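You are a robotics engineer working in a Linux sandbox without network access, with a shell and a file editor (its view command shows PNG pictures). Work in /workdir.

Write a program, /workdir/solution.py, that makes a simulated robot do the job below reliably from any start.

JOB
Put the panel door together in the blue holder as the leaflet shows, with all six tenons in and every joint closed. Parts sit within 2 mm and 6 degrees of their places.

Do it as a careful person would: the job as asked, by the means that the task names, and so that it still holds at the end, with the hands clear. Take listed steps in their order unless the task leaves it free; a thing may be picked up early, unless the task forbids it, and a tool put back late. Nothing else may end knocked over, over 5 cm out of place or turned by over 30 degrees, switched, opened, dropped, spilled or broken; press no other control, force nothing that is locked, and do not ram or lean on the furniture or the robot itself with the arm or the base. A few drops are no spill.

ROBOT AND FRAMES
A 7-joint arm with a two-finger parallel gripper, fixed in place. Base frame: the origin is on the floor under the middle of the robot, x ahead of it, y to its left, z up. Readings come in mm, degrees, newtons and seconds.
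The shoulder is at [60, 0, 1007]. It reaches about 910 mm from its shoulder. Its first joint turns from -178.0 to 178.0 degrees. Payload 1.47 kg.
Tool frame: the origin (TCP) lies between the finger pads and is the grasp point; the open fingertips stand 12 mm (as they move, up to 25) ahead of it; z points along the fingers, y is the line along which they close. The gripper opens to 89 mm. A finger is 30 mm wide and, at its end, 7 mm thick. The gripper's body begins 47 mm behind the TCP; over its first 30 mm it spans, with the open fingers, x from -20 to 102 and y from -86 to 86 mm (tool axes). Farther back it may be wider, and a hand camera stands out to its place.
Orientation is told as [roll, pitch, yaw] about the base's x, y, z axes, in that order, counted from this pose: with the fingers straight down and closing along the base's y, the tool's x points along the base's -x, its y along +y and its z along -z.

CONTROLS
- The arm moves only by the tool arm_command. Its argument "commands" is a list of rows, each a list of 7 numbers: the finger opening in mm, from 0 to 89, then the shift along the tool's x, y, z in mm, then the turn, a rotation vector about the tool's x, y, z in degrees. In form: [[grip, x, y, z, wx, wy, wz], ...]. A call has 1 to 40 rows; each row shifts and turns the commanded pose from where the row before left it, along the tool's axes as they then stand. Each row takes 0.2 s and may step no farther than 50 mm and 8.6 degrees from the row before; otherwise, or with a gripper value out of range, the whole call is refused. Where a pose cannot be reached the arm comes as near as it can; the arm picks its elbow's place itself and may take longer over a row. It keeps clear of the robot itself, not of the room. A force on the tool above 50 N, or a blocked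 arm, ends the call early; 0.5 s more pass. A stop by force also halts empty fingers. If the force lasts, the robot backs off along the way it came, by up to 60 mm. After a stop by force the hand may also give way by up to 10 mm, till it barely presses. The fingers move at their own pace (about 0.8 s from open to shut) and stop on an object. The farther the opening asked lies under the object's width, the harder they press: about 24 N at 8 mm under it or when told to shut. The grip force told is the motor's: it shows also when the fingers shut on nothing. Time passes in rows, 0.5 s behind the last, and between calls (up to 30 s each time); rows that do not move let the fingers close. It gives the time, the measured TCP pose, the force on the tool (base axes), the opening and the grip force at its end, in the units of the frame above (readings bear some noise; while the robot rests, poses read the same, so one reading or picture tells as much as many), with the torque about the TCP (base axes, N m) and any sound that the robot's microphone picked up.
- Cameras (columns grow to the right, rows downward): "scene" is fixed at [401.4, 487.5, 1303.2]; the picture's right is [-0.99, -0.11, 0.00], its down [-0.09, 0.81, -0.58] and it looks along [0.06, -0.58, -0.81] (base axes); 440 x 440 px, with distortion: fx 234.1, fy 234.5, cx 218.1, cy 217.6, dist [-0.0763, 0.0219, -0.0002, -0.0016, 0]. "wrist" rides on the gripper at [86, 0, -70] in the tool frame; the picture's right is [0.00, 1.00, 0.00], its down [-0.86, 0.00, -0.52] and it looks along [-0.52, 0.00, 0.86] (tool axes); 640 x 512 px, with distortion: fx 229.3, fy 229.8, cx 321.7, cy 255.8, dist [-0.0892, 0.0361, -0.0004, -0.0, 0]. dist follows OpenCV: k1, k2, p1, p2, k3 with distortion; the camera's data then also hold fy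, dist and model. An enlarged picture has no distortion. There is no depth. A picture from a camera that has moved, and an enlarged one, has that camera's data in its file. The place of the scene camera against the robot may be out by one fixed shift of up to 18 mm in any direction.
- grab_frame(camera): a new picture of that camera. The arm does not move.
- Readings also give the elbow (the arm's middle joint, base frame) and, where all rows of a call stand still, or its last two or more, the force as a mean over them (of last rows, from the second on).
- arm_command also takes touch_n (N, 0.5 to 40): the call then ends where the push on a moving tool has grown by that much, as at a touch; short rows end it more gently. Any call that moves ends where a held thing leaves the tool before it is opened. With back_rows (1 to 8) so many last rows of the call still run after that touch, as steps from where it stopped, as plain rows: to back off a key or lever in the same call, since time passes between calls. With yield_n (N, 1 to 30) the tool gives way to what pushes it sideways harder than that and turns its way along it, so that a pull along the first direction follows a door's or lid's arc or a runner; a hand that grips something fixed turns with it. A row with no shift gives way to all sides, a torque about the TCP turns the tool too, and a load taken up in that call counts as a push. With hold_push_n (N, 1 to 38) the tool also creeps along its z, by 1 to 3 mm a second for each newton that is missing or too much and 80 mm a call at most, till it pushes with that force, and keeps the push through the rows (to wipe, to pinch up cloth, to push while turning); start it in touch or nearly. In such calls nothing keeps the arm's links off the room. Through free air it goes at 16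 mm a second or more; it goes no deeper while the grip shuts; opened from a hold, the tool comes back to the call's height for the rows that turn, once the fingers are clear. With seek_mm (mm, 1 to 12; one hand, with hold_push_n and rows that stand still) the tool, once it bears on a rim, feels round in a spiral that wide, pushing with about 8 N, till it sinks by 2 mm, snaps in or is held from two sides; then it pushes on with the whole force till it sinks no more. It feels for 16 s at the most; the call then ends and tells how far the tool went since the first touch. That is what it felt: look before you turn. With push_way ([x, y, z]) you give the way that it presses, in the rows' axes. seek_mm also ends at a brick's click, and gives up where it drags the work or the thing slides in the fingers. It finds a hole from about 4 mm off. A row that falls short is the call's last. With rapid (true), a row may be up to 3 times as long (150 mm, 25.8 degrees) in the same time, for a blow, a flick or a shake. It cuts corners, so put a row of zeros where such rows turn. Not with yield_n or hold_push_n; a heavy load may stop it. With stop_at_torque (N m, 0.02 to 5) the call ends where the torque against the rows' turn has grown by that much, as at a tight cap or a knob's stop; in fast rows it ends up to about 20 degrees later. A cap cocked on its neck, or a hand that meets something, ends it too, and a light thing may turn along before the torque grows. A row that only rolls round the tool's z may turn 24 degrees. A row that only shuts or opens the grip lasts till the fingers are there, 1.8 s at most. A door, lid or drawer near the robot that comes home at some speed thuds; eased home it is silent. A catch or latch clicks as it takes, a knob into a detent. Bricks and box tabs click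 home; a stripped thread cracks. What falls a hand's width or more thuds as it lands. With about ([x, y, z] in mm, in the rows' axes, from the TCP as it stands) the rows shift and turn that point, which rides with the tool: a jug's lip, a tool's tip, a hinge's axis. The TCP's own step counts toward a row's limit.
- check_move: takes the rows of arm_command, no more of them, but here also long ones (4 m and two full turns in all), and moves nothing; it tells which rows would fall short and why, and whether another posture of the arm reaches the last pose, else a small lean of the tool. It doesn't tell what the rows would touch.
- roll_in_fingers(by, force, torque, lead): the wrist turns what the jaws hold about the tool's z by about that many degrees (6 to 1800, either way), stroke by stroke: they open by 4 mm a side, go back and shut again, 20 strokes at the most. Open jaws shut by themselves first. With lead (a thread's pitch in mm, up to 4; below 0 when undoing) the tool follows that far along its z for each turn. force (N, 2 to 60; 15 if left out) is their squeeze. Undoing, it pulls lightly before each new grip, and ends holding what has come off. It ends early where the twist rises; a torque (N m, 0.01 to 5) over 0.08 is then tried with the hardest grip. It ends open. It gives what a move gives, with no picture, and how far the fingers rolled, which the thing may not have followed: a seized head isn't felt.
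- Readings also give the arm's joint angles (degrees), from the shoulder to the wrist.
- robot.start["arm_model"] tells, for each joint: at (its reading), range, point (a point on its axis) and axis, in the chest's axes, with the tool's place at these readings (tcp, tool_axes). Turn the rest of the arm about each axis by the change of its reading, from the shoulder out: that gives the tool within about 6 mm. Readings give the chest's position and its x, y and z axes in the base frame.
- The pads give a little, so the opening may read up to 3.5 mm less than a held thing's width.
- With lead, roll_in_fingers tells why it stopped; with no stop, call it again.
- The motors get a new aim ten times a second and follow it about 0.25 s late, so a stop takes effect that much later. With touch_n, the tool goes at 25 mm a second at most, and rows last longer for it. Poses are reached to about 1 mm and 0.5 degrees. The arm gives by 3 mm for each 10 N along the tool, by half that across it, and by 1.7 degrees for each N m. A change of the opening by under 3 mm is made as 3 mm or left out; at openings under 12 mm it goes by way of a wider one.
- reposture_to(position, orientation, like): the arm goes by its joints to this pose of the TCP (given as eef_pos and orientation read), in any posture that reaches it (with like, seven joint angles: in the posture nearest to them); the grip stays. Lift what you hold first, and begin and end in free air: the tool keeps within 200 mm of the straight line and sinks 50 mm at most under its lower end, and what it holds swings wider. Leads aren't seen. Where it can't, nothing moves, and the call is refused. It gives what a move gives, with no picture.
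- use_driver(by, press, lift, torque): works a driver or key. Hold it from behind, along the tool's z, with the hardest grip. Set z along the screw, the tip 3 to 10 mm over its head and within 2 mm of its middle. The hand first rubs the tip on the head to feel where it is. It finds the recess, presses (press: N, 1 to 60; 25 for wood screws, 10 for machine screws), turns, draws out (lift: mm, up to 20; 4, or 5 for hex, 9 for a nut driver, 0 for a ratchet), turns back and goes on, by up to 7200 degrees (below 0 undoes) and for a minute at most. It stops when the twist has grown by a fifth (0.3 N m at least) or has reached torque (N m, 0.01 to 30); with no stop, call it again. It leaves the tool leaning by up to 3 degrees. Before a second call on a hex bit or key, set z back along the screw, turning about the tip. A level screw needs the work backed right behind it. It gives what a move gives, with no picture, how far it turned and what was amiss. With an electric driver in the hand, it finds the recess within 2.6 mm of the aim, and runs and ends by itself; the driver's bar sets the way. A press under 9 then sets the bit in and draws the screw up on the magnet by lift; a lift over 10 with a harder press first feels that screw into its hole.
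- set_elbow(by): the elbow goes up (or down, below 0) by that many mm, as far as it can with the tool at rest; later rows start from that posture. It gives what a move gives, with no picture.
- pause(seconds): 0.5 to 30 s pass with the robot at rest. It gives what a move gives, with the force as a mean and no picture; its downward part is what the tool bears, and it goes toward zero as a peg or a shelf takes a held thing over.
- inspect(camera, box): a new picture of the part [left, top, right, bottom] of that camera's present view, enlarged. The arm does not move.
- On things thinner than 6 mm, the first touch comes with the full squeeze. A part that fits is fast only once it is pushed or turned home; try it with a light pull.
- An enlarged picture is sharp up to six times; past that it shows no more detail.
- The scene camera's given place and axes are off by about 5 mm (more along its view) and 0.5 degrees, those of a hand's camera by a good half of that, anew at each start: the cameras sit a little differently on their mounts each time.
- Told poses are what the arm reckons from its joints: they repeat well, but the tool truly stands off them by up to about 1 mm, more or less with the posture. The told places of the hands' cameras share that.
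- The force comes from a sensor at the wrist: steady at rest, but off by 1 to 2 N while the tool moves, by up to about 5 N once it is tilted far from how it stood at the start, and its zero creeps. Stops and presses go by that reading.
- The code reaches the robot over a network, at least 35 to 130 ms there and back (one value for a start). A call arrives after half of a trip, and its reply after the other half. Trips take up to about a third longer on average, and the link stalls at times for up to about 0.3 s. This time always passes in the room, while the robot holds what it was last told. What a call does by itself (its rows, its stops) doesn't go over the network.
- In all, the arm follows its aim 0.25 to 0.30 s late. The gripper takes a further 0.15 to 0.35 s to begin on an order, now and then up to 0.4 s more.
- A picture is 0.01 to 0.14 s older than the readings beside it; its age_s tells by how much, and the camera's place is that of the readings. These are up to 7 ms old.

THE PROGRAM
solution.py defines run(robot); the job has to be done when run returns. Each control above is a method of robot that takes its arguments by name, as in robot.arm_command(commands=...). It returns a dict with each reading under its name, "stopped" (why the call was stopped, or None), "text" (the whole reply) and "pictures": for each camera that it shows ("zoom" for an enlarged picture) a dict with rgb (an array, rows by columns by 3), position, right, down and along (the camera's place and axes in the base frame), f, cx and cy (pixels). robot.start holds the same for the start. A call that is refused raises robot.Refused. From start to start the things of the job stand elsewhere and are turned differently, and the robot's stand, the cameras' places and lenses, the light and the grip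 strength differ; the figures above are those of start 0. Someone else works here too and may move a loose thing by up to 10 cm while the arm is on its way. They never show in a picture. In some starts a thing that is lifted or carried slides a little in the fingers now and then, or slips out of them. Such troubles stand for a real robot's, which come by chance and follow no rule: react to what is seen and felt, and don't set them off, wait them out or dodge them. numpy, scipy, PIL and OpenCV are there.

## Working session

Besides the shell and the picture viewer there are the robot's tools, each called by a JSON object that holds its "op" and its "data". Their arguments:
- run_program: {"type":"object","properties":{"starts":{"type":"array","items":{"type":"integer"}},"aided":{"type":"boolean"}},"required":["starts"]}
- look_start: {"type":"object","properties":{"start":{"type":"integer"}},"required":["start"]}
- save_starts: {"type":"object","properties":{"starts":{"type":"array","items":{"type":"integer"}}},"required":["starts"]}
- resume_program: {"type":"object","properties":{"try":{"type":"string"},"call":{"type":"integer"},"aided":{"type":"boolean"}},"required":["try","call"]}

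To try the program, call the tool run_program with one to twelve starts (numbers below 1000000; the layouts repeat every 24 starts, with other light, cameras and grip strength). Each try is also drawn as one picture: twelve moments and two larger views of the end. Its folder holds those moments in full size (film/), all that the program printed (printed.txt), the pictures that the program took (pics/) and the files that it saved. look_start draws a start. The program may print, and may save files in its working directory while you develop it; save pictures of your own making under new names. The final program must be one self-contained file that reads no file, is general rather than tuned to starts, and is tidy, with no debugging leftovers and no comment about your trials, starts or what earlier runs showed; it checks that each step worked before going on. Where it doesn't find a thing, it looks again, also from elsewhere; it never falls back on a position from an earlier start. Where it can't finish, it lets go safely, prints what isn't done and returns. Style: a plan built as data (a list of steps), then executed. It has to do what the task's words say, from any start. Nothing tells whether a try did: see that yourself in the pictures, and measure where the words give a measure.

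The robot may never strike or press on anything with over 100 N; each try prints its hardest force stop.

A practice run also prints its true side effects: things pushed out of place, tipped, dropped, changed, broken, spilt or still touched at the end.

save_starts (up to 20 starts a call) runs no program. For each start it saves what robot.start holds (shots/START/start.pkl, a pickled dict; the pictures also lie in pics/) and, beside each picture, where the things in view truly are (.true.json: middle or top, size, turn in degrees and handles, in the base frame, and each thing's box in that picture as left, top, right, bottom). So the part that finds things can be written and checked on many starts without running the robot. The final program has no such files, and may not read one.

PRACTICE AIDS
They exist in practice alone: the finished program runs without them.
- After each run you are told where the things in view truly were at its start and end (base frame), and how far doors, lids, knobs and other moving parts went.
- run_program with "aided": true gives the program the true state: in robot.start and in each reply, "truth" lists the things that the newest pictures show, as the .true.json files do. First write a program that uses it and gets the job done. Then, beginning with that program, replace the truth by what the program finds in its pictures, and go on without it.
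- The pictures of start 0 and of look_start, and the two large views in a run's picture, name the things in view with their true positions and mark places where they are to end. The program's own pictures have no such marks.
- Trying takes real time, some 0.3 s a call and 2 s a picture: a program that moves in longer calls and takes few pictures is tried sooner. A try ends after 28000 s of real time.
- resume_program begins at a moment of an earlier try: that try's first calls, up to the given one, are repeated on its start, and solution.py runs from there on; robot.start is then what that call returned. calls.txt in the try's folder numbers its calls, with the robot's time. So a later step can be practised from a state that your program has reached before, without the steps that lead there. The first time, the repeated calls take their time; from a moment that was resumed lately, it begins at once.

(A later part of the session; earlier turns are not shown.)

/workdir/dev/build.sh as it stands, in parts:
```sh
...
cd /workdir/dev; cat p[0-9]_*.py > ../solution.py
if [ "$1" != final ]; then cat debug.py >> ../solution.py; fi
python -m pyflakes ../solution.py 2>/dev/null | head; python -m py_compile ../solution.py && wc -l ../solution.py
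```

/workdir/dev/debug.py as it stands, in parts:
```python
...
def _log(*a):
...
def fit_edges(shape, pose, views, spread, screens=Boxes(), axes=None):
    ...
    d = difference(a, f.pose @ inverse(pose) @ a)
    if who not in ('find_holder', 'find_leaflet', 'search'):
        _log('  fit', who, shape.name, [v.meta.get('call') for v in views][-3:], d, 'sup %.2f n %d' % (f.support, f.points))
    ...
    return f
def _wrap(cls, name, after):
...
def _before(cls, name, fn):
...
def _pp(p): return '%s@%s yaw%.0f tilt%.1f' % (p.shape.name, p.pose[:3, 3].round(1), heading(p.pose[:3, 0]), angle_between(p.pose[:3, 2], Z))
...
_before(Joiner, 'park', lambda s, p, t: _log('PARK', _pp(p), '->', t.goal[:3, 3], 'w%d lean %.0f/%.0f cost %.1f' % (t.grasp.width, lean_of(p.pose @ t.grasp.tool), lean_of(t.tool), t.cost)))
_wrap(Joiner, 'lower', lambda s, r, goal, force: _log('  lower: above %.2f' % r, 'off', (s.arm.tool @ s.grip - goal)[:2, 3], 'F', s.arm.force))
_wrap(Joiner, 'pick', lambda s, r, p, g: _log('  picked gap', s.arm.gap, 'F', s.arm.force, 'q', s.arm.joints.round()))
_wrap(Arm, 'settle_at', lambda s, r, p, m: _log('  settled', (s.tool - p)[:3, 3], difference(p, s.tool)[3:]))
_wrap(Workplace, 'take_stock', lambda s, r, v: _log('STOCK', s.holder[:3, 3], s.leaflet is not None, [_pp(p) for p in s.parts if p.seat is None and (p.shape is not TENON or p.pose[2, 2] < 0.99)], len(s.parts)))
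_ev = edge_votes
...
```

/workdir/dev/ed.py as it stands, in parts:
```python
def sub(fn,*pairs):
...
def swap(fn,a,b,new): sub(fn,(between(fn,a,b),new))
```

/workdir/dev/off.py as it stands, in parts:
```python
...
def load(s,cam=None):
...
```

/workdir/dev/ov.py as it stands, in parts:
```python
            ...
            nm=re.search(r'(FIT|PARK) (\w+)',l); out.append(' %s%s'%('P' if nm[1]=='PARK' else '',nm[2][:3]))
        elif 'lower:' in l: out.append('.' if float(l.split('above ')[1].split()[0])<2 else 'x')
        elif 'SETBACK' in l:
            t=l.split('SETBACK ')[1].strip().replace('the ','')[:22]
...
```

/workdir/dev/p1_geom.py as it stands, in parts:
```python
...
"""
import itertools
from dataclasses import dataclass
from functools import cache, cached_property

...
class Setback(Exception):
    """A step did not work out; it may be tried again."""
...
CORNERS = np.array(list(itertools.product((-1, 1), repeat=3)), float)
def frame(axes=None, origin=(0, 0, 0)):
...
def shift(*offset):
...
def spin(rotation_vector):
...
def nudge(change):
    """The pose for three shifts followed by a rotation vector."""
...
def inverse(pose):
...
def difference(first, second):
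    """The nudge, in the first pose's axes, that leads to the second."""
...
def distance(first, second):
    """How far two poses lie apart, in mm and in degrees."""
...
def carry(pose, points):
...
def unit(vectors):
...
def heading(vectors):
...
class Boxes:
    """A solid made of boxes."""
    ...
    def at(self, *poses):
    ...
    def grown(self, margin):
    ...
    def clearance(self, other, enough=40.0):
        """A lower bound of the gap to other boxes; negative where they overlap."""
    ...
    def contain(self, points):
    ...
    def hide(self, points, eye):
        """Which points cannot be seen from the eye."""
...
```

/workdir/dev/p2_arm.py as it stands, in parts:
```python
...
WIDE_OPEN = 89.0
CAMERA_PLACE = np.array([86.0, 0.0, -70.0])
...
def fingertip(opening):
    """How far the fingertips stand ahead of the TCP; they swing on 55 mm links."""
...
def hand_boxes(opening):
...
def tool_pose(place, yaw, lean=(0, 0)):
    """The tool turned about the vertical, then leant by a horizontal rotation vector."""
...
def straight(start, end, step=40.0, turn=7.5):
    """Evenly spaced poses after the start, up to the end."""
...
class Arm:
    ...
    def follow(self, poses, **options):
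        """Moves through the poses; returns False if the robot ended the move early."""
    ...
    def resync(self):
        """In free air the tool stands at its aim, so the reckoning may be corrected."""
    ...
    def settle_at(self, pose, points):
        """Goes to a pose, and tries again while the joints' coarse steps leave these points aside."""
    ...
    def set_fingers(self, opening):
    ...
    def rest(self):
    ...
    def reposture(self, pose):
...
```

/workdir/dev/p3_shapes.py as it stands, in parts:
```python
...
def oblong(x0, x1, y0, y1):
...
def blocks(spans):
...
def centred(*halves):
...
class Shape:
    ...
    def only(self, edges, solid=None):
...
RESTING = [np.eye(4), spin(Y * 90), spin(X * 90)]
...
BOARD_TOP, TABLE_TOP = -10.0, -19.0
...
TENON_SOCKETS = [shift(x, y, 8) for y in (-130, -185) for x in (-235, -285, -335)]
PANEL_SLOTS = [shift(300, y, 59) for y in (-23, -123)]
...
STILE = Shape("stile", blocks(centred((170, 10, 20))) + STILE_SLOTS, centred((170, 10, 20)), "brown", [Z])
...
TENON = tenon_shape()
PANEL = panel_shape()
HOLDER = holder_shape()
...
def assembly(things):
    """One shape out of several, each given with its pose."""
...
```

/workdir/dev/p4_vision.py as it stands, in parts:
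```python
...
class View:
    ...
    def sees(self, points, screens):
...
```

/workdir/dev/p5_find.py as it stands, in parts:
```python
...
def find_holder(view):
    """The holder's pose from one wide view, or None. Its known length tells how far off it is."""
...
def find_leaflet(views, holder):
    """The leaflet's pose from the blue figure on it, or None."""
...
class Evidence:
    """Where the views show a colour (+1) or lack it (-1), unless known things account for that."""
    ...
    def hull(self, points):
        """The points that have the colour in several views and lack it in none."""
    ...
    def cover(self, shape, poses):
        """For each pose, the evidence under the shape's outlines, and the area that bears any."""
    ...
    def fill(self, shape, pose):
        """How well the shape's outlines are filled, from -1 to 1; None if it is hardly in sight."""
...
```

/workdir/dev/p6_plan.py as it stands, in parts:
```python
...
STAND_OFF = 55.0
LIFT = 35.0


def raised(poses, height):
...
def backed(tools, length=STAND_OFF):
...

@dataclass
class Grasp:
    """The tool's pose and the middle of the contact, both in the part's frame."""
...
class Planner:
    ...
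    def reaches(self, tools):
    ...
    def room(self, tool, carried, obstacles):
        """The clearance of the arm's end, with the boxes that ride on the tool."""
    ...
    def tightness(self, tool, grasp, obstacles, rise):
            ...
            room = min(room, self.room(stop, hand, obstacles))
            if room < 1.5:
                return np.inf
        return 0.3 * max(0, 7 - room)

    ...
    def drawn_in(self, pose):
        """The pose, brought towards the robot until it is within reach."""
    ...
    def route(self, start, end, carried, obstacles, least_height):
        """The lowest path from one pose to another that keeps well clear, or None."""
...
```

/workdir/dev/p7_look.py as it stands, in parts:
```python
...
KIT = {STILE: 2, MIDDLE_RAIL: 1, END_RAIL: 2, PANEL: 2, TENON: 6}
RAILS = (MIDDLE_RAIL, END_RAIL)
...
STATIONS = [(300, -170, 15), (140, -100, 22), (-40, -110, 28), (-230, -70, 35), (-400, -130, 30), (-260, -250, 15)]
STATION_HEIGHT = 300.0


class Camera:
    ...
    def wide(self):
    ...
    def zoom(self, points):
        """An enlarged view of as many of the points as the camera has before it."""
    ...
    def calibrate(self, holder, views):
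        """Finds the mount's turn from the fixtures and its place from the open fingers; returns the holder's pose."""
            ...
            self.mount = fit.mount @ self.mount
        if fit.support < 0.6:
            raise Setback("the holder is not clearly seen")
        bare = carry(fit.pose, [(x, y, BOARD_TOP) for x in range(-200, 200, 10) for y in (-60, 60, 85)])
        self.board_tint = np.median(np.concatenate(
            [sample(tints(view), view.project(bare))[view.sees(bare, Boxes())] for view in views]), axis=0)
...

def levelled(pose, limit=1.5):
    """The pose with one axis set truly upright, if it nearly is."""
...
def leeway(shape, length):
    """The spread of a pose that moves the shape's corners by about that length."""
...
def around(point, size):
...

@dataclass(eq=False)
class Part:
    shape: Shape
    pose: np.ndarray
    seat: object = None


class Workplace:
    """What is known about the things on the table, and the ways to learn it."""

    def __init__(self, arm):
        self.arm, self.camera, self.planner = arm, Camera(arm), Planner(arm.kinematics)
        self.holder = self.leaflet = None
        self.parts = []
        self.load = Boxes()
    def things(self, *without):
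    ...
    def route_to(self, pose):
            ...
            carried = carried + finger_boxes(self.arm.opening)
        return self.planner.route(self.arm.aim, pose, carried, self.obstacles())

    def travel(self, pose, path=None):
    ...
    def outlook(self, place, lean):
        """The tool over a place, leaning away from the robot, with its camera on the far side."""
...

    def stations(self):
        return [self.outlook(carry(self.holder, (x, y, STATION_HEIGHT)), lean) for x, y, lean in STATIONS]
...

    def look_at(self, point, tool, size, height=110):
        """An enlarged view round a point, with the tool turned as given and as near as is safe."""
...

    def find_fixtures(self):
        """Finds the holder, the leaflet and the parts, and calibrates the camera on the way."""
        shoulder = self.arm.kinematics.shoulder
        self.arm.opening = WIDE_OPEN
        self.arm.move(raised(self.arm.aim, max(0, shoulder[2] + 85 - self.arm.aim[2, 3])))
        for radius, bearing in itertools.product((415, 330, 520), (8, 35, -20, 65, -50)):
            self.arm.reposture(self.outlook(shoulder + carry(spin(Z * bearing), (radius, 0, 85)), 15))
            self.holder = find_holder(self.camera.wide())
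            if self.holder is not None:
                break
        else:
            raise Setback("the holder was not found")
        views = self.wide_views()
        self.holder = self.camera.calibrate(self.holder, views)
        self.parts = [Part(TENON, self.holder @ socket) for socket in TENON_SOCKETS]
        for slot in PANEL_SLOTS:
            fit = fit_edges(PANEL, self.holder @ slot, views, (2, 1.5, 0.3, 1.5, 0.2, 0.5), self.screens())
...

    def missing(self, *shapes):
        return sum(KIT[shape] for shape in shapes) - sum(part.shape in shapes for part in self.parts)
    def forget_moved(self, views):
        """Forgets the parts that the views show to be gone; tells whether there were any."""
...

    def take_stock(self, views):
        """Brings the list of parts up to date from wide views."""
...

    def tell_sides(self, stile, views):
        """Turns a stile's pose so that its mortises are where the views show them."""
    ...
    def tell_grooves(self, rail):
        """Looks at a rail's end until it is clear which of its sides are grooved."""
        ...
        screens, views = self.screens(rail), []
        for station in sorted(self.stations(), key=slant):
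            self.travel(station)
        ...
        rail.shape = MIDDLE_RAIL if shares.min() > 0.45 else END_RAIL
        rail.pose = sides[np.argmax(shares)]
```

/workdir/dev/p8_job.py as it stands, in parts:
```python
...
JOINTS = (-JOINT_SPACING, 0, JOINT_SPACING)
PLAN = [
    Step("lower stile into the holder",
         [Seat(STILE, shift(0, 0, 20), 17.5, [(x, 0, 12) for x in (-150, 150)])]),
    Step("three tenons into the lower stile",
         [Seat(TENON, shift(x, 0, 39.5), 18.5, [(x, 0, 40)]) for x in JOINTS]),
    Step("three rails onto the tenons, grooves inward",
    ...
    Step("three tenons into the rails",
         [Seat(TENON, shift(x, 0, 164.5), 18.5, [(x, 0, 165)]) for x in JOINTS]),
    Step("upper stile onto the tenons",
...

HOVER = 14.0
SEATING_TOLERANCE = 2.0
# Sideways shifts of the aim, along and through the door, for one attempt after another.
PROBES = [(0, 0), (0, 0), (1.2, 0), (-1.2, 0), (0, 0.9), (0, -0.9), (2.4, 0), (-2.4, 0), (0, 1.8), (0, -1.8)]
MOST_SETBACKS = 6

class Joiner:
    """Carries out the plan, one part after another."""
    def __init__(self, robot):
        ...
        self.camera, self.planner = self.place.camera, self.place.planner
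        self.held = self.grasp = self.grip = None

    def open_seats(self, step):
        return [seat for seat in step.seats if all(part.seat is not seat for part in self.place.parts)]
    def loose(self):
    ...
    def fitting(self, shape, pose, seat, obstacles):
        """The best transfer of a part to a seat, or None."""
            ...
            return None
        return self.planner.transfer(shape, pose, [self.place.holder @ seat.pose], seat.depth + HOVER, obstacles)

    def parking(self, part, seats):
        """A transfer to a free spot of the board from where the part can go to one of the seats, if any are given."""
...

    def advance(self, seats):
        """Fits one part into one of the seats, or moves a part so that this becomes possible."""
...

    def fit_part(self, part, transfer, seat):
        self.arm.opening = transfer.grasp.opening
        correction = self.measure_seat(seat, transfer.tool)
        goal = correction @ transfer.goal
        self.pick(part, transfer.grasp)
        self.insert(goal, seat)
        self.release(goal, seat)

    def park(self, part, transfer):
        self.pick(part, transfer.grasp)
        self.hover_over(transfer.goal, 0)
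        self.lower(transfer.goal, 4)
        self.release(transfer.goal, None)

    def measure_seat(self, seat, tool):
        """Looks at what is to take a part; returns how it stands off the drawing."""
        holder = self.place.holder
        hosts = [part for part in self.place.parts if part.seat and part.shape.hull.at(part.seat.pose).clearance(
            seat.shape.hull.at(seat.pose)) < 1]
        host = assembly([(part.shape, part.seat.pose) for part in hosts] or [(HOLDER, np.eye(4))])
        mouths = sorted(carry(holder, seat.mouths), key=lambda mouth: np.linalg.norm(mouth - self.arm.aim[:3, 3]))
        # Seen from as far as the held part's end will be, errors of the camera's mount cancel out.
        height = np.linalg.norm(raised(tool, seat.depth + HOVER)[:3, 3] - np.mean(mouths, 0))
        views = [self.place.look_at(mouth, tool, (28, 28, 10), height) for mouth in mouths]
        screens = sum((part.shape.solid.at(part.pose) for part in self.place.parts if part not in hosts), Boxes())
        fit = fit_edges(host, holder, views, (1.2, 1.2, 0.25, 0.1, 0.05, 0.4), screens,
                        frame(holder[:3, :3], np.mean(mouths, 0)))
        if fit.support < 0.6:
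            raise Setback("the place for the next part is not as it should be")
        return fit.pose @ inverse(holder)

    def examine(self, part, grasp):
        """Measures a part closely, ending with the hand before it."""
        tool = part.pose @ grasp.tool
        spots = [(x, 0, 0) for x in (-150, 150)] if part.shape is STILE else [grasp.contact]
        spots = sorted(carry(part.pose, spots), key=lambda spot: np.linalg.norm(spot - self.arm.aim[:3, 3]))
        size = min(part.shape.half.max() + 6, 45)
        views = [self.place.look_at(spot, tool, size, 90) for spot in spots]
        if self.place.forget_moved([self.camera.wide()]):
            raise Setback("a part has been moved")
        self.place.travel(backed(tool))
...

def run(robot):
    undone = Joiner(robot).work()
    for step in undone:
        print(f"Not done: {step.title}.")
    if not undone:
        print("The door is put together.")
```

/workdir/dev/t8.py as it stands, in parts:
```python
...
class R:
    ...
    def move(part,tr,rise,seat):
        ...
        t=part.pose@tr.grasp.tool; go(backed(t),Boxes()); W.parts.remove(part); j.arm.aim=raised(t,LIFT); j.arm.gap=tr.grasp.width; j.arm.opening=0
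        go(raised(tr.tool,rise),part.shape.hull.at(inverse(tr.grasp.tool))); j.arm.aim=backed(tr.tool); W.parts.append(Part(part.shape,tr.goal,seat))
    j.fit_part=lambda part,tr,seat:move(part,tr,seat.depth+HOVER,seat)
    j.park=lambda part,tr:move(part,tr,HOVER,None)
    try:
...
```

```bash
cd /workdir/dev; python - <<'E'
from ed import *
sub('p6_plan.py',("            if room < 1.5:\n","            if room < (1.5 if grasp.firm else 0.5):\n"))
sub('p7_look.py',
("""STATION_HEIGHT = 300.0
""","""MORE_STATIONS = [(-330, 20, 20), (-130, 60, 10), (90, 60, 10), (330, 30, 20), (170, -270, 0), (-60, -270, 0)]
STATION_HEIGHT = 300.0
# The empty hand passes over the tallest loose part, since that may have been moved.
TRAVEL_HEIGHT = 160.0
"""),
("""        return self.planner.route(self.arm.aim, pose, carried, self.obstacles())
""","""        far = np.linalg.norm((pose - self.arm.aim)[:2, 3]) > 100 and not len(self.load.poses)
        return self.planner.route(self.arm.aim, pose, carried, self.obstacles(),
                                  self.holder[2, 3] + TRAVEL_HEIGHT * far)
"""))
swap('p7_look.py',"    def stations(self):","    def look_at(",'''    def stations(self, places=STATIONS):
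        poses = [self.outlook(carry(self.holder, (x, y, STATION_HEIGHT)), lean) for x, y, lean in places]
        return [pose for pose in poses if self.planner.room(pose, hand_boxes(WIDE_OPEN), self.obstacles()) > 12]

    def wide_views(self, places=STATIONS):
        self.arm.opening = WIDE_OPEN
        stations, views = self.stations(places), []
        if stations and distance(self.arm.aim, stations[-1])[0] < distance(self.arm.aim, stations[0])[0]:
            stations.reverse()
        for station in stations:
            self.travel(station)
            views.append(self.camera.wide())
        return views

    def close_views(self, points):
        """Enlarged views of the points, from the two nearest stations that have them in sight."""
        def remoteness(station):
            local = carry(self.camera.first.tool @ inverse(station), points)
            eye = carry(station, CAMERA_PLACE)
            hidden = ~self.camera.first.sees(local, Boxes()) | self.screens().hide(points, eye)
            return np.linalg.norm(points.mean(0) - eye) + 500 * hidden.mean()

        views = []
        for station in sorted(self.stations(STATIONS + MORE_STATIONS), key=remoteness)[:2]:
            self.travel(station)
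            views.append(self.camera.zoom(points))
        return views

''')
swap('p7_look.py',"    def find_fixtures(self):","    def missing(",'''    def find_fixtures(self):
        """Finds the holder and calibrates the camera on it; returns the wide views taken for that."""
        shoulder = self.arm.kinematics.shoulder
        self.arm.opening = WIDE_OPEN
        self.arm.move(raised(self.arm.aim, max(0, shoulder[2] + 85 - self.arm.aim[2, 3])))
        for radius, bearing in itertools.product((415, 330, 520), (8, 35, -20, 65, -50)):
            self.arm.reposture(self.outlook(shoulder + carry(spin(Z * bearing), (radius, 0, 85)), 15))
            self.holder = find_holder(self.camera.wide())
            if self.holder is not None:
                views = self.wide_views()
                self.holder = self.camera.calibrate(self.holder, views)
                if self.holder is not None:
                    return views
        raise Setback("the holder was not found")

''')
sub('p7_look.py',
("""        if fit.support < 0.6:
            raise Setback("the holder is not clearly seen")
""","""        if fit.support < 0.6:
            self.mount = np.eye(4)
            return None
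"""),
("""\"\"\"Finds the mount's turn from the fixtures and its place from the open fingers; returns the holder's pose.\"\"\"""",
"""\"\"\"Finds the mount from the fixtures and the open fingers; returns the holder's pose, or None.\"\"\""""))
swap('p7_look.py',"    def take_stock(self, views):","    def tell_sides(",'''    def take_stock(self, likely):
        """Brings the list of parts up to date. Places where a shape is likely to be are looked at first."""
        views = self.find_fixtures() if self.holder is None else self.wide_views()
        self.leaflet = next((pose for pose in (find_leaflet(views, self.holder), self.leaflet)
                             if pose is not None), None)
        self.forget_moved(views)
        for shape, poses in [(TENON, TENON_SOCKETS), (PANEL, PANEL_SLOTS), *likely]:
            self.look_for(shape, [self.holder @ pose for pose in poses])
        self.search_table(views)
        if self.missing(*KIT):
            self.search_table(views + self.wide_views(MORE_STATIONS))

    def look_for(self, shape, poses):
        """Adds the parts that close views show at these poses."""
        poses = [pose for pose in poses if not any(
            part.shape.hull.at(part.pose).contain(pose[None, :3, 3] + Z * 2)[0] for part in self.parts)]
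        if poses and self.missing(shape):
            views = self.close_views(carry(shift(Z * 3), shape.hull.at(*poses).corners()))
            for pose in poses:
                fit = fit_edges(shape, pose, views, leeway(shape, 1.2), self.screens())
                if fit.support > 0.75 and fit.points > 40 and self.missing(shape):
                    self.parts.append(Part(shape, levelled(fit.pose)))

    def search_table(self, views):
        """Adds the missing parts that the wide views show anywhere on the table."""
        found = []
        for shapes in ((STILE,), RAILS, (PANEL,), (TENON,)):
            shape, lookalikes = shapes[0], []
            step = max(3.0, 0.7 * shape.half.min())
            points = carry(self.holder, np.mgrid[-460:520:step, -280:330:step, TABLE_TOP + 2:step + min(
                130, 2 * shape.half.max() + 25):step].reshape(3, -1).T)
            while self.missing(*shapes) and len(lookalikes) < 3:
                fit = self.search(shape, views, points, lookalikes)
                if fit is None:
                    break
                rough = fit.pose
                if shape.colour == "pale":
                    nearby = points[np.linalg.norm(points - rough[:3, 3], axis=1) < shape.half.max() + 12]
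                    fit = self.search(shape, self.close_views(around(rough[:3, 3], shape.half.max() + 8)), nearby)
                if fit and fit.support > 0.6:
                    found.append(Part(shape, levelled(fit.pose)))
                    self.parts.append(found[-1])
                else:
                    lookalikes.append((shape, rough))
        for part in found:
            if part.shape is STILE:
                self.tell_sides(part, views)
            elif part.shape in RAILS:
                self.tell_grooves(part)

    def search(self, shape, views, points, lookalikes=()):
        """The best fit of the shape to its colour at any of the points, leaving known things aside; or None."""
        evidence = Evidence(views, shape.colour, [*self.things(), *lookalikes])
        plain = shape if shape.colour == "pale" else shape.only(blocks(centred(shape.half)), shape.hull)
        fits = [fit_edges(plain, pose, views, leeway(shape, 2), evidence.solid)
                for pose in evidence.search(shape, points, self.holder[2, 3] + TABLE_TOP)]
        fits = [fit for fit in fits if (evidence.fill(shape, fit.pose) or 0) > (0.1 if shape is TENON else 0.45)]
        return max(fits, key=lambda fit: fit.support * evidence.cover(shape, fit.pose[None])[0][0], default=None)

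''')
sub('p7_look.py',("        for station in sorted(self.stations(), key=slant):","        for station in sorted(self.stations(), key=slant):"))
open('p7_look.py','a').write('''    def refit(self, part, views):
        """Fits a loose part anew. One that rests on the board or the table is level, and its height is known."""
        shape, screens = part.shape, self.screens(part)
        spread = leeway(shape, 1.2) * (4 if shape is STILE else 1, 1, 1, 1, 1, 1)
        free = fit_edges(shape, part.pose, views, spread, screens)
        pose = levelled(free.pose, 4)
        upright = np.abs(pose[2, :3]) > 0.9999
        bottom = shape.hull.at(pose).corners()[:, 2].min() - self.holder[2, 3]
        lift = min(BOARD_TOP - bottom, TABLE_TOP - bottom, key=abs)
        if upright.any() and abs(lift) < 3:
            spread = np.r_[np.where(upright, 0.25, 0.8), np.where(upright, spread[3:], 0.05)]
            if shape is PANEL:
                spread[3] = 1.5
            resting = fit_edges(shape, raised(pose, lift), views, spread, screens)
            if resting.support > free.support - 0.1:
                return resting.pose
        return free.pose

    def examine(self, part, grasp):
        """Measures a part closely, ending with the hand before it."""
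        shape, tool = part.shape, part.pose @ grasp.tool
        long = shape is STILE and abs(part.pose[2, 0]) < 0.5
        spots = carry(part.pose, [X * 150, X * -150] if long else [grasp.contact])
        size = min(shape.half.max() + 6, 45)
        views = [self.look_at(spot, tool, size, 90) for spot in self.nearest_first(spots)]
        if self.forget_moved([self.camera.wide()]):
            raise Setback("a part has been moved")
        self.travel(backed(tool))
        views.append(self.camera.zoom(around(carry(part.pose, grasp.contact), size)))
        part.pose = self.refit(part, views)
        if fit_edges(shape, part.pose, views[-1:], leeway(shape, 0.3), self.screens(part)).support < 0.65:
            self.parts.remove(part)
            raise Setback(f"the {shape.name} is not where it was")

    def measure_seat(self, seat, tool):
        """Looks at what is to take a part; returns how it stands off the drawing."""
        mouths = carry(self.holder, seat.mouths)
        hosts = [part for part in self.parts
                 if part.seat and part.shape.hull.grown(10).at(part.pose).contain(mouths).any()]
        host = assembly([(part.shape, part.seat.pose) for part in hosts] or [(HOLDER, np.eye(4))])
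        # Seen from as far as the held part's end will be, errors of the camera's mount cancel out.
        height = np.linalg.norm(raised(tool, seat.depth + HOVER)[:3, 3] - mouths.mean(0))
        views = [self.look_at(mouth, tool, (28, 28, 10), height) for mouth in self.nearest_first(mouths)]
        fit = fit_edges(host, self.holder, views, (1.2, 1.2, 0.25, 0.1, 0.05, 0.4),
                        self.screens(*hosts).grown(-0.3), frame(self.holder[:3, :3], mouths.mean(0)))
        if fit.support > 0.55:
            return fit.pose @ inverse(self.holder)
        if self.forget_moved([self.camera.wide()]):
            raise Setback("a part has been moved")
        return np.eye(4)

    def nearest_first(self, points):
        return sorted(points, key=lambda point: np.linalg.norm(point - self.arm.aim[:3, 3]))


''')
s=open('p7_look.py').read().replace("        rail.pose = sides[np.argmax(shares)]\n\n\n","        rail.pose = sides[np.argmax(shares)]\n\n"); open('p7_look.py','w').write(s)
sub('p6_plan.py',("LIFT = 35.0\n","LIFT = 35.0\nHOVER = 14.0\n"))

swap('p8_job.py',"@dataclass(eq=False)\nclass Seat","@dataclass\nclass Step",'''@dataclass(eq=False)
class Seat:
    """Where a part belongs in the holder's frame, how deep it slides in, and where it enters.

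    A part with a drop is let go that far above its seat, which leaves room for a deeper grip.
    """
    shape: Shape
    pose: np.ndarray
    depth: float
    mouths: list
    drop: float = 0.0


''')
sub('p8_job.py',("18.5, [(x, 0, 40)])","18.5, [(x, 0, 40)], 5)"),("18.5, [(x, 0, 165)])","18.5, [(x, 0, 165)], 6)"),
("HOVER = 14.0\nSEATING_TOLERANCE = 2.0\n","SEATING_TOLERANCE = 1.5\n"),
("MOST_SETBACKS = 6","MOST_SETBACKS = 3"),
("        self.held = self.grasp = self.grip = None\n","        self.held = self.grasp = self.grip = None\n        self.closed_up = False\n"),
("""        return self.planner.transfer(shape, pose, [self.place.holder @ seat.pose], seat.depth + HOVER, obstacles)
""","""        goal = raised(self.place.holder @ seat.pose, seat.drop)
        return self.planner.transfer(shape, pose, [goal], seat.depth + HOVER - seat.drop, obstacles)
"""))
swap('p8_job.py',"    def parking(self","    def advance(",'''    def free_spots(self, part, obstacles):
        """Free places on the board for a part, each as the poses that it could take there; the best first."""
        shape, holder = part.shape, self.place.holder
        standing = Boxes(*(values[obstacles.corners()[:, 2].reshape(-1, 8).max(1) > holder[2, 3] - 5]
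                           for values in (obstacles.poses, obstacles.halves)))
        if shape is PANEL:
            yield [holder @ slot for slot in PANEL_SLOTS if not standing.contain(carry(holder @ slot, [Z]))[0]]
            return
        for resting in RESTING:
            height = BOARD_TOP + np.abs(resting[2, :3]) @ shape.half
            poses = [holder @ shift(x, y, height) @ spin(Z * yaw) @ resting
                     for x in range(-360, 361, 40) for y in range(-200, 81, 20) for yaw in (0, 90)]
            rooms = [shape.hull.at(pose).clearance(standing + shape.hull.at(part.pose), 45)
                     - np.linalg.norm(pose[:2, 3] - self.arm.kinematics.shoulder[:2]) / 100 for pose in poses]
            for index in np.argsort(rooms)[::-1][:12:2]:
                turned = [frame((spin(Z * turn) @ poses[index])[:3, :3], poses[index][:3, 3])
                          for turn in range(0, 360, 45)]
                yield [pose for pose in turned if shape.hull.at(pose).clearance(standing) > 8]

    def parking(self, part, seats):
        """A transfer to a free spot from where the part can go to one of the seats, if any are given."""
        obstacles = self.place.obstacles(part)
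        for goals in filter(None, self.free_spots(part, obstacles)):
            transfer = self.planner.transfer(part.shape, part.pose, goals, LIFT, obstacles, firm=False)
            if transfer and (not seats or any(
                    self.fitting(part.shape, transfer.goal, seat, obstacles) for seat in seats)):
                return transfer
        return None

''')
swap('p8_job.py',"    def fit_part(self","def run(robot)",'''    def fit_part(self, part, transfer, seat):
        self.arm.opening = transfer.grasp.opening
        goal = self.place.measure_seat(seat, transfer.tool) @ raised(transfer.goal, -seat.drop)
        self.pick(part, transfer.grasp)
        felt = self.insert(goal, seat, 12)
        seen = self.release(goal, (0.7, 0.7, 3, 0.7, 0.4, 0.7))[2, 3] - goal[2, 3]
        part.pose, part.seat = goal, seat
        if max(felt - seat.drop, seen) > SEATING_TOLERANCE:
            self.press_home(part)

    def park(self, part, transfer):
        self.pick(part, transfer.grasp)
        self.set_down(transfer.goal)

    def set_down(self, goal):
        part, pose = self.held, inverse(self.place.holder) @ goal
        self.insert(goal, Seat(part.shape, pose, LIFT - HOVER, [pose[:3, 3]]), 4)
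        part.pose = levelled(self.release(goal, leeway(part.shape, 1.5)))

    def pick(self, part, grasp):
        self.arm.opening = grasp.opening
        self.place.examine(part, grasp)
        tool = part.pose @ grasp.tool
        self.place.parts.remove(part)
        self.arm.move(backed(tool, STAND_OFF - 8))
        self.arm.move(tool, 10, touch_n=5)
        if distance(self.arm.tool, tool)[0] < 3:
            self.arm.set_fingers(0)
        if abs(self.arm.gap - grasp.width) > 3:
            self.let_go(grasp.opening)
            raise Setback(f"the {part.shape.name} was missed")
        # The pads centre the part and square it; along them it stays as it stood.
        slide = difference(self.arm.tool, tool) * (1, 0, 1, 0, 1, 0)
        self.held, self.grasp, self.grip = part, grasp, nudge(slide) @ inverse(grasp.tool)
        self.place.load = part.shape.hull.at(self.grip)
        self.arm.move(raised(self.arm.aim, LIFT), 10, touch_n=15)
        self.check_grip()

    def check_grip(self):
        if self.arm.gap < self.grasp.width - 3:
            name = self.held.shape.name
            self.held, self.place.load = None, Boxes()
            raise Setback(f"the {name} slipped out of the fingers")

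    def measure_grip(self):
        """Finds how the part sits in the fingers: it may have slid down, or have been turned."""
        self.check_grip()
        shape, pose, closing = self.held.shape, self.arm.tool @ self.grip, self.arm.tool[:3, 1]
        contact = carry(pose, self.grasp.contact)
        views = [self.camera.zoom(np.r_[[contact], np.clip(
            shape.hull.at(pose).corners(), contact - (70, 70, 140), contact + 70)])]
        if shape is PANEL:
            corners = carry(pose, CORNERS[CORNERS[:, 1] > 0] * shape.half * (1, 0, 1))
            views += [self.camera.zoom(around(corner, 5))
                      for corner in corners[views[0].sees(corners, shape.hull.grown(-2).at(pose))]]
        level = unit(np.cross(closing, Z))
        axes = frame(np.c_[level, closing, np.cross(level, closing)], contact)
        slid, turned = (fit_edges(shape, pose, views, spread, axes=axes)
                        for spread in ((0.5, 0.5, 2.5, 0.4, 0.2, 0.3), (3, 0.5, 3, 0.4, 3, 0.3)))
        fit = turned if turned.support > slid.support + 0.06 else slid
        if fit.support > 0.5:
            self.grip = inverse(views[0].tool) @ fit.pose
            self.place.load = shape.hull.at(self.grip)

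    def above(self, goal):
        return (self.arm.tool @ self.grip - goal)[2, 3]

    def lower(self, height, force):
        """Lowers the held part by that much, unless it bears before; tells whether it got there."""
        end = raised(self.arm.aim, -height)
        arrived = self.arm.follow(straight(self.arm.aim, end, 3) + [end] * 2, touch_n=force)
        self.check_grip()
        return arrived

    def enters(self, goal, seat):
        """Lowers the part's end into the mouth in two short steps; tells whether it went in freely."""
        force, torque = self.arm.force, self.arm.torque
        for inside in (3.5, 7.5):
            arrived = self.lower(self.above(goal) - seat.depth + inside, 10)
            push, twist = (self.arm.force - force)[2], (self.arm.torque - torque) @ self.arm.tool[:3, 1]
            # A part that is caught at one end would swing in the fingers long before it pushes hard.
            if not arrived or push > 7 or (push > 1 and abs(twist) > 0.17):
                return False
        return True

    def insert(self, goal, seat, force):
        """Slides the held part in, feeling about if it meets the rim; returns how far it stays above its goal."""
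        self.place.travel(raised(goal, seat.depth + HOVER) @ inverse(self.grip))
        for probe in PROBES:
            self.measure_grip()
            aim = shift(self.place.holder[:3, :2] @ probe) @ goal
            self.arm.settle_at(raised(aim, seat.depth + 3) @ inverse(self.grip), carry(self.place.holder, seat.mouths))
            if self.enters(goal, seat):
                self.lower(self.above(goal) - (seat.drop or -2 - force / 2), force)
                return self.above(goal)
            self.arm.move(raised(aim, seat.depth + 8) @ inverse(self.grip), 10)
            self.arm.resync()
        raise Setback(f"the {self.held.shape.name} does not go in")

    def let_go(self, opening):
        self.arm.set_fingers(opening)
        self.held, self.place.load = None, Boxes()
        self.arm.move(backed(self.arm.aim), 15)

    def release(self, goal, spread):
        """Lets go of the part and checks that it stays; returns its pose as seen."""
        part = self.held
        self.let_go(self.grasp.opening)
        view = self.camera.zoom(around(carry(goal, self.grasp.contact), min(part.shape.half.max() + 10, 65)))
        fit = fit_edges(part.shape, goal, [view], spread, self.place.screens().grown(-0.3))
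        if fit.support < 0.55:
            raise Setback(f"the {part.shape.name} did not stay in place")
        self.place.parts.append(part)
        return fit.pose

    def press_home(self, part):
        """Presses a part down with the closed fingertips, and feels whether it is in its seat."""
        self.arm.opening = 0.0
        tips = np.array(oblong(-15, 15, -7, 7))
        tips = np.c_[tips, [fingertip(0)] * 4]
        spots = [(x, 0, 0) for x in JOINTS] if part.shape is STILE else [(0, 0, 0)]
        for spot in self.place.nearest_first(carry(part.pose, spots) + Z * part.shape.half[2]):
            tools = []
            for lean, side in itertools.product(range(0, 31, 10), (0, 180)):
                tool = tool_pose(spot, heading(self.place.holder[:3, 0]) + side, self.place.holder[:2, 0] * lean)
                ends = carry(tool, tips)
                tools.append(shift(spot - ends[ends[:, 2] < ends[:, 2].min() + 0.5].mean(0)) @ tool)
            tool = next((tool for tool in tools if self.planner.reaches(raised(tool, 25))), tools[-1])
            self.place.travel(raised(tool, 25))
            self.arm.move(raised(tool, -14), 3, touch_n=20)
            above = (self.arm.tool - tool)[2, 3]
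            self.arm.move(raised(tool, 25 + max(0, above)), 15)
            if above > 2 * SEATING_TOLERANCE:
                part.pose, part.seat = raised(part.pose, above), None
                raise Setback(f"the {part.shape.name} does not go home")

    def free_hand(self):
        """Puts a part that is still held back where it came from, or else straight down."""
        try:
            self.arm.rest()
            self.check_grip()
            self.set_down(self.held.pose)
        except Setback as setback:
            print(f"Setback: {setback}.")
            if self.held:
                self.arm.move(raised(self.arm.aim, -300), 5, touch_n=4)
                self.let_go(self.grasp.opening)

    def next_seats(self):
        """The open seats of the first step that is not done."""
        return next(filter(None, map(self.open_seats, PLAN)), [])

    def take_stock(self):
        """Looks over the table; a part that turns out to be in an open seat counts as fitted."""
        seats = self.next_seats() if self.place.holder is not None else []
        self.place.take_stock([(seat.shape, [seat.pose]) for seat in seats])
        for seat, part in itertools.product(seats, self.loose()):
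            for turn in part.shape.symmetries if part.shape is seat.shape else ():
                goal = self.place.holder @ seat.pose @ turn
                if np.all(np.less(distance(goal, part.pose), (2.5, 4))):
                    part.pose, part.seat = goal, seat

    def close_up(self):
        """Presses the joints shut and looks the door over."""
        self.press_home(next(part for part in self.place.parts if part.seat is PLAN[-1].seats[0]))
        self.closed_up = True
        if self.place.forget_moved(self.place.wide_views(STATIONS[1:4])):
            raise Setback("a part has left the door")

    def work(self):
        """Does the steps in their order, taking stock anew after each setback; returns what is not done."""
        setbacks, stale = Counter(), True
        while self.next_seats() or not self.closed_up:
            try:
                if stale:
                    self.take_stock()
                stale = False
                self.advance(self.next_seats()) if self.next_seats() else self.close_up()
            except (Setback, self.arm.robot.Refused) as setback:
                print(f"Setback: {setback}.")
                if self.held:
                    self.free_hand()
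                stale, progress = True, len(self.place.parts) - len(self.loose())
                setbacks[progress] += 1
                if setbacks[progress] > MOST_SETBACKS:
                    break
        self.arm.move(self.planner.drawn_in(raised(self.arm.aim, 40)), touch_n=10)
        return [step.title for step in PLAN if self.open_seats(step)] + ["closing the joints"] * (not self.closed_up)


''')
swap('p8_job.py',"def run(robot)",None,'''def run(robot):
    undone = Joiner(robot).work()
    for title in undone:
        print(f"Not done: {title}.")
    if not undone:
        print("The door is put together.")
''')
sub('p1_geom.py',("import itertools\n","import itertools\nfrom collections import Counter\n"))
sub('debug.py',
("""_wrap(Joiner, 'lower', lambda s, r, goal, force: _log('  lower: above %.2f' % r, 'off', (s.arm.tool @ s.grip - goal)[:2, 3], 'F', s.arm.force))
""","""_W = [0, 0]
def _w0(s, goal, seat): _W[:] = [s.arm.force, s.arm.torque, goal]
_before(Joiner, 'enters', _w0)
_wrap(Joiner, 'enters', lambda s, r, goal, seat: _log('  enters', r))
_wrap(Joiner, 'lower', lambda s, r, h, force: _log('  lower: above %.2f' % s.above(_W[2]), 'off', (s.arm.tool @ s.grip - _W[2])[:2, 3], 'dF', (s.arm.force - _W[0]).round(1), 'dT', (s.arm.torque - _W[1]) @ s.arm.tool[:3, :3]))
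_before(Joiner, 'press_home', lambda s, p: _log('PRESS', _pp(p)))
_wrap(Joiner, 'release', lambda s, r, goal, sp: _log('  released', (r - goal)[:3, 3]))
"""),
("lambda s, r, v: _log('STOCK'","lambda s, r, v: _log('STOCK'"),
("if who not in ('find_holder', 'find_leaflet', 'search'):","if who == '<genexpr>': who = sys._getframe(2).f_code.co_name\n    if who not in ('find_holder', 'find_leaflet', 'search'):"))
sub('ov.py',("""        elif 'lower:' in l: out.append('.' if float(l.split('above ')[1].split()[0])<2 else 'x')
""","""        elif ' enters ' in l: out.append('.' if 'True' in l else 'x')
        elif ' PRESS ' in l: out.append('p')
"""))
sub('t8.py',("seat.depth+HOVER,seat)","seat.depth+HOVER-seat.drop,seat)"),("W.parts.append(Part(part.shape,tr.goal,seat))","W.parts.append(Part(part.shape,raised(tr.goal,-seat.drop if seat else 0),seat))"),("move(part,tr,HOVER,None)","move(part,tr,LIFT,None)"))
E
./build.sh; (python t8.py 0 1 6 > /tmp/t8a.txt 2>&1 &) ; python t8.py 5 8 18 20; cat /tmp/t8a.txt
```

```text
1776 ../solution.py
5 28s PARK mid[  0 -42] w40 l30/60 t-17/87 c7.7 | ten[ 0 13] w8 l0/0 t48/81 c1.6 | ten[-1 12] w8 l15/15 t48/-82 c1.6 | ten[-1 12] w8 l15/15 t52/66 c1.6
8 20s end[-3 50] w20 l30/30 t-19/96 c1.5 | mid[-3 50] w20 l30/30 t33/83 c1.4 | pan[21 58] w6 l45/45 t-66/88 c3.2 | pan[-4 57] w6 l30/30 t-71/77 c1.5 | ten[ 1 12] w8 l15/15 t54/70 c2.3 | ten[ 0 13] w8 l0/0 t55/82 c1.6 | ten[-1 12] w8 l15/15 t58/-83 c1.6
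18 22s end[-8 31] w20 l45/45 t-12/76 c3.0 | ten[ 0 13] w8 l0/0 t59/-87 c1.6 | ten[-1 12] w8 l15/15 t62/77 c1.6 | ten[-1 12] w8 l15/15 t64/-73 c1.6
20 25s mid[-13  -1] w20 l45/45 t-28/84 c3.6 | ten[ 0 13] w8 l0/0 t52/86 c1.6 | ten[-1 12] w8 l15/15 t53/-77 c1.6 | ten[-1 12] w8 l15/15 t57/71 c1.6
0 31s ten[ 0 10] w20 l0/0 t-31/-19 c4.1 | end[ 0 52] w40 l45/45 t46/-20 c4.9 | PARK end[ 0 48] w40 l15/15 t-2/0 c1.7 | mid[-3 50] w20 l30/30 t-59/83 c1.5 | pan[21 58] w6 l45/45 t-66/88 c3.2 | pan[-4 57] w6 l30/30 t-71/77 c1.5 | ten[ 1 12] w8 l15/15 t51/70 c2.3 | ten[ 0 13] w8 l0/0 t54/82 c1.6 | ten[-1 12] w8 l15/15 t55/-83 c1.6
1 24s mid[ 0 28] w40 l30/30 t-20/-7 c2.2 | PARK end[ -8 -37] w20 l51/15 t-29/-22 c2.1 | end[ -7 -36] w20 l60/30 t-22/-82 c2.8 | end[ 0 29] w40 l15/15 t33/-19 c1.3 | pan[21 58] w6 l45/45 t-66/88 c3.2 | pan[-4 57] w6 l30/30 t-71/77 c1.5 | ten[ 1 12] w8 l15/15 t51/70 c2.3 | ten[ 0 13] w8 l0/0 t55/82 c1.6 | ten[-1 12] w8 l15/15 t58/-83 c1.6
6 22s mid[ 0 28] w40 l30/30 t-20/-2 c2.2 | PARK end[  0 -36] w40 l45/45 t-23/-86 c6.8 | ten[ 0 13] w8 l0/0 t48/86 c1.6 | ten[-1 12] w8 l15/15 t56/-78 c1.6 | ten[-1 12] w8 l15/15 t60/72 c1.6
```

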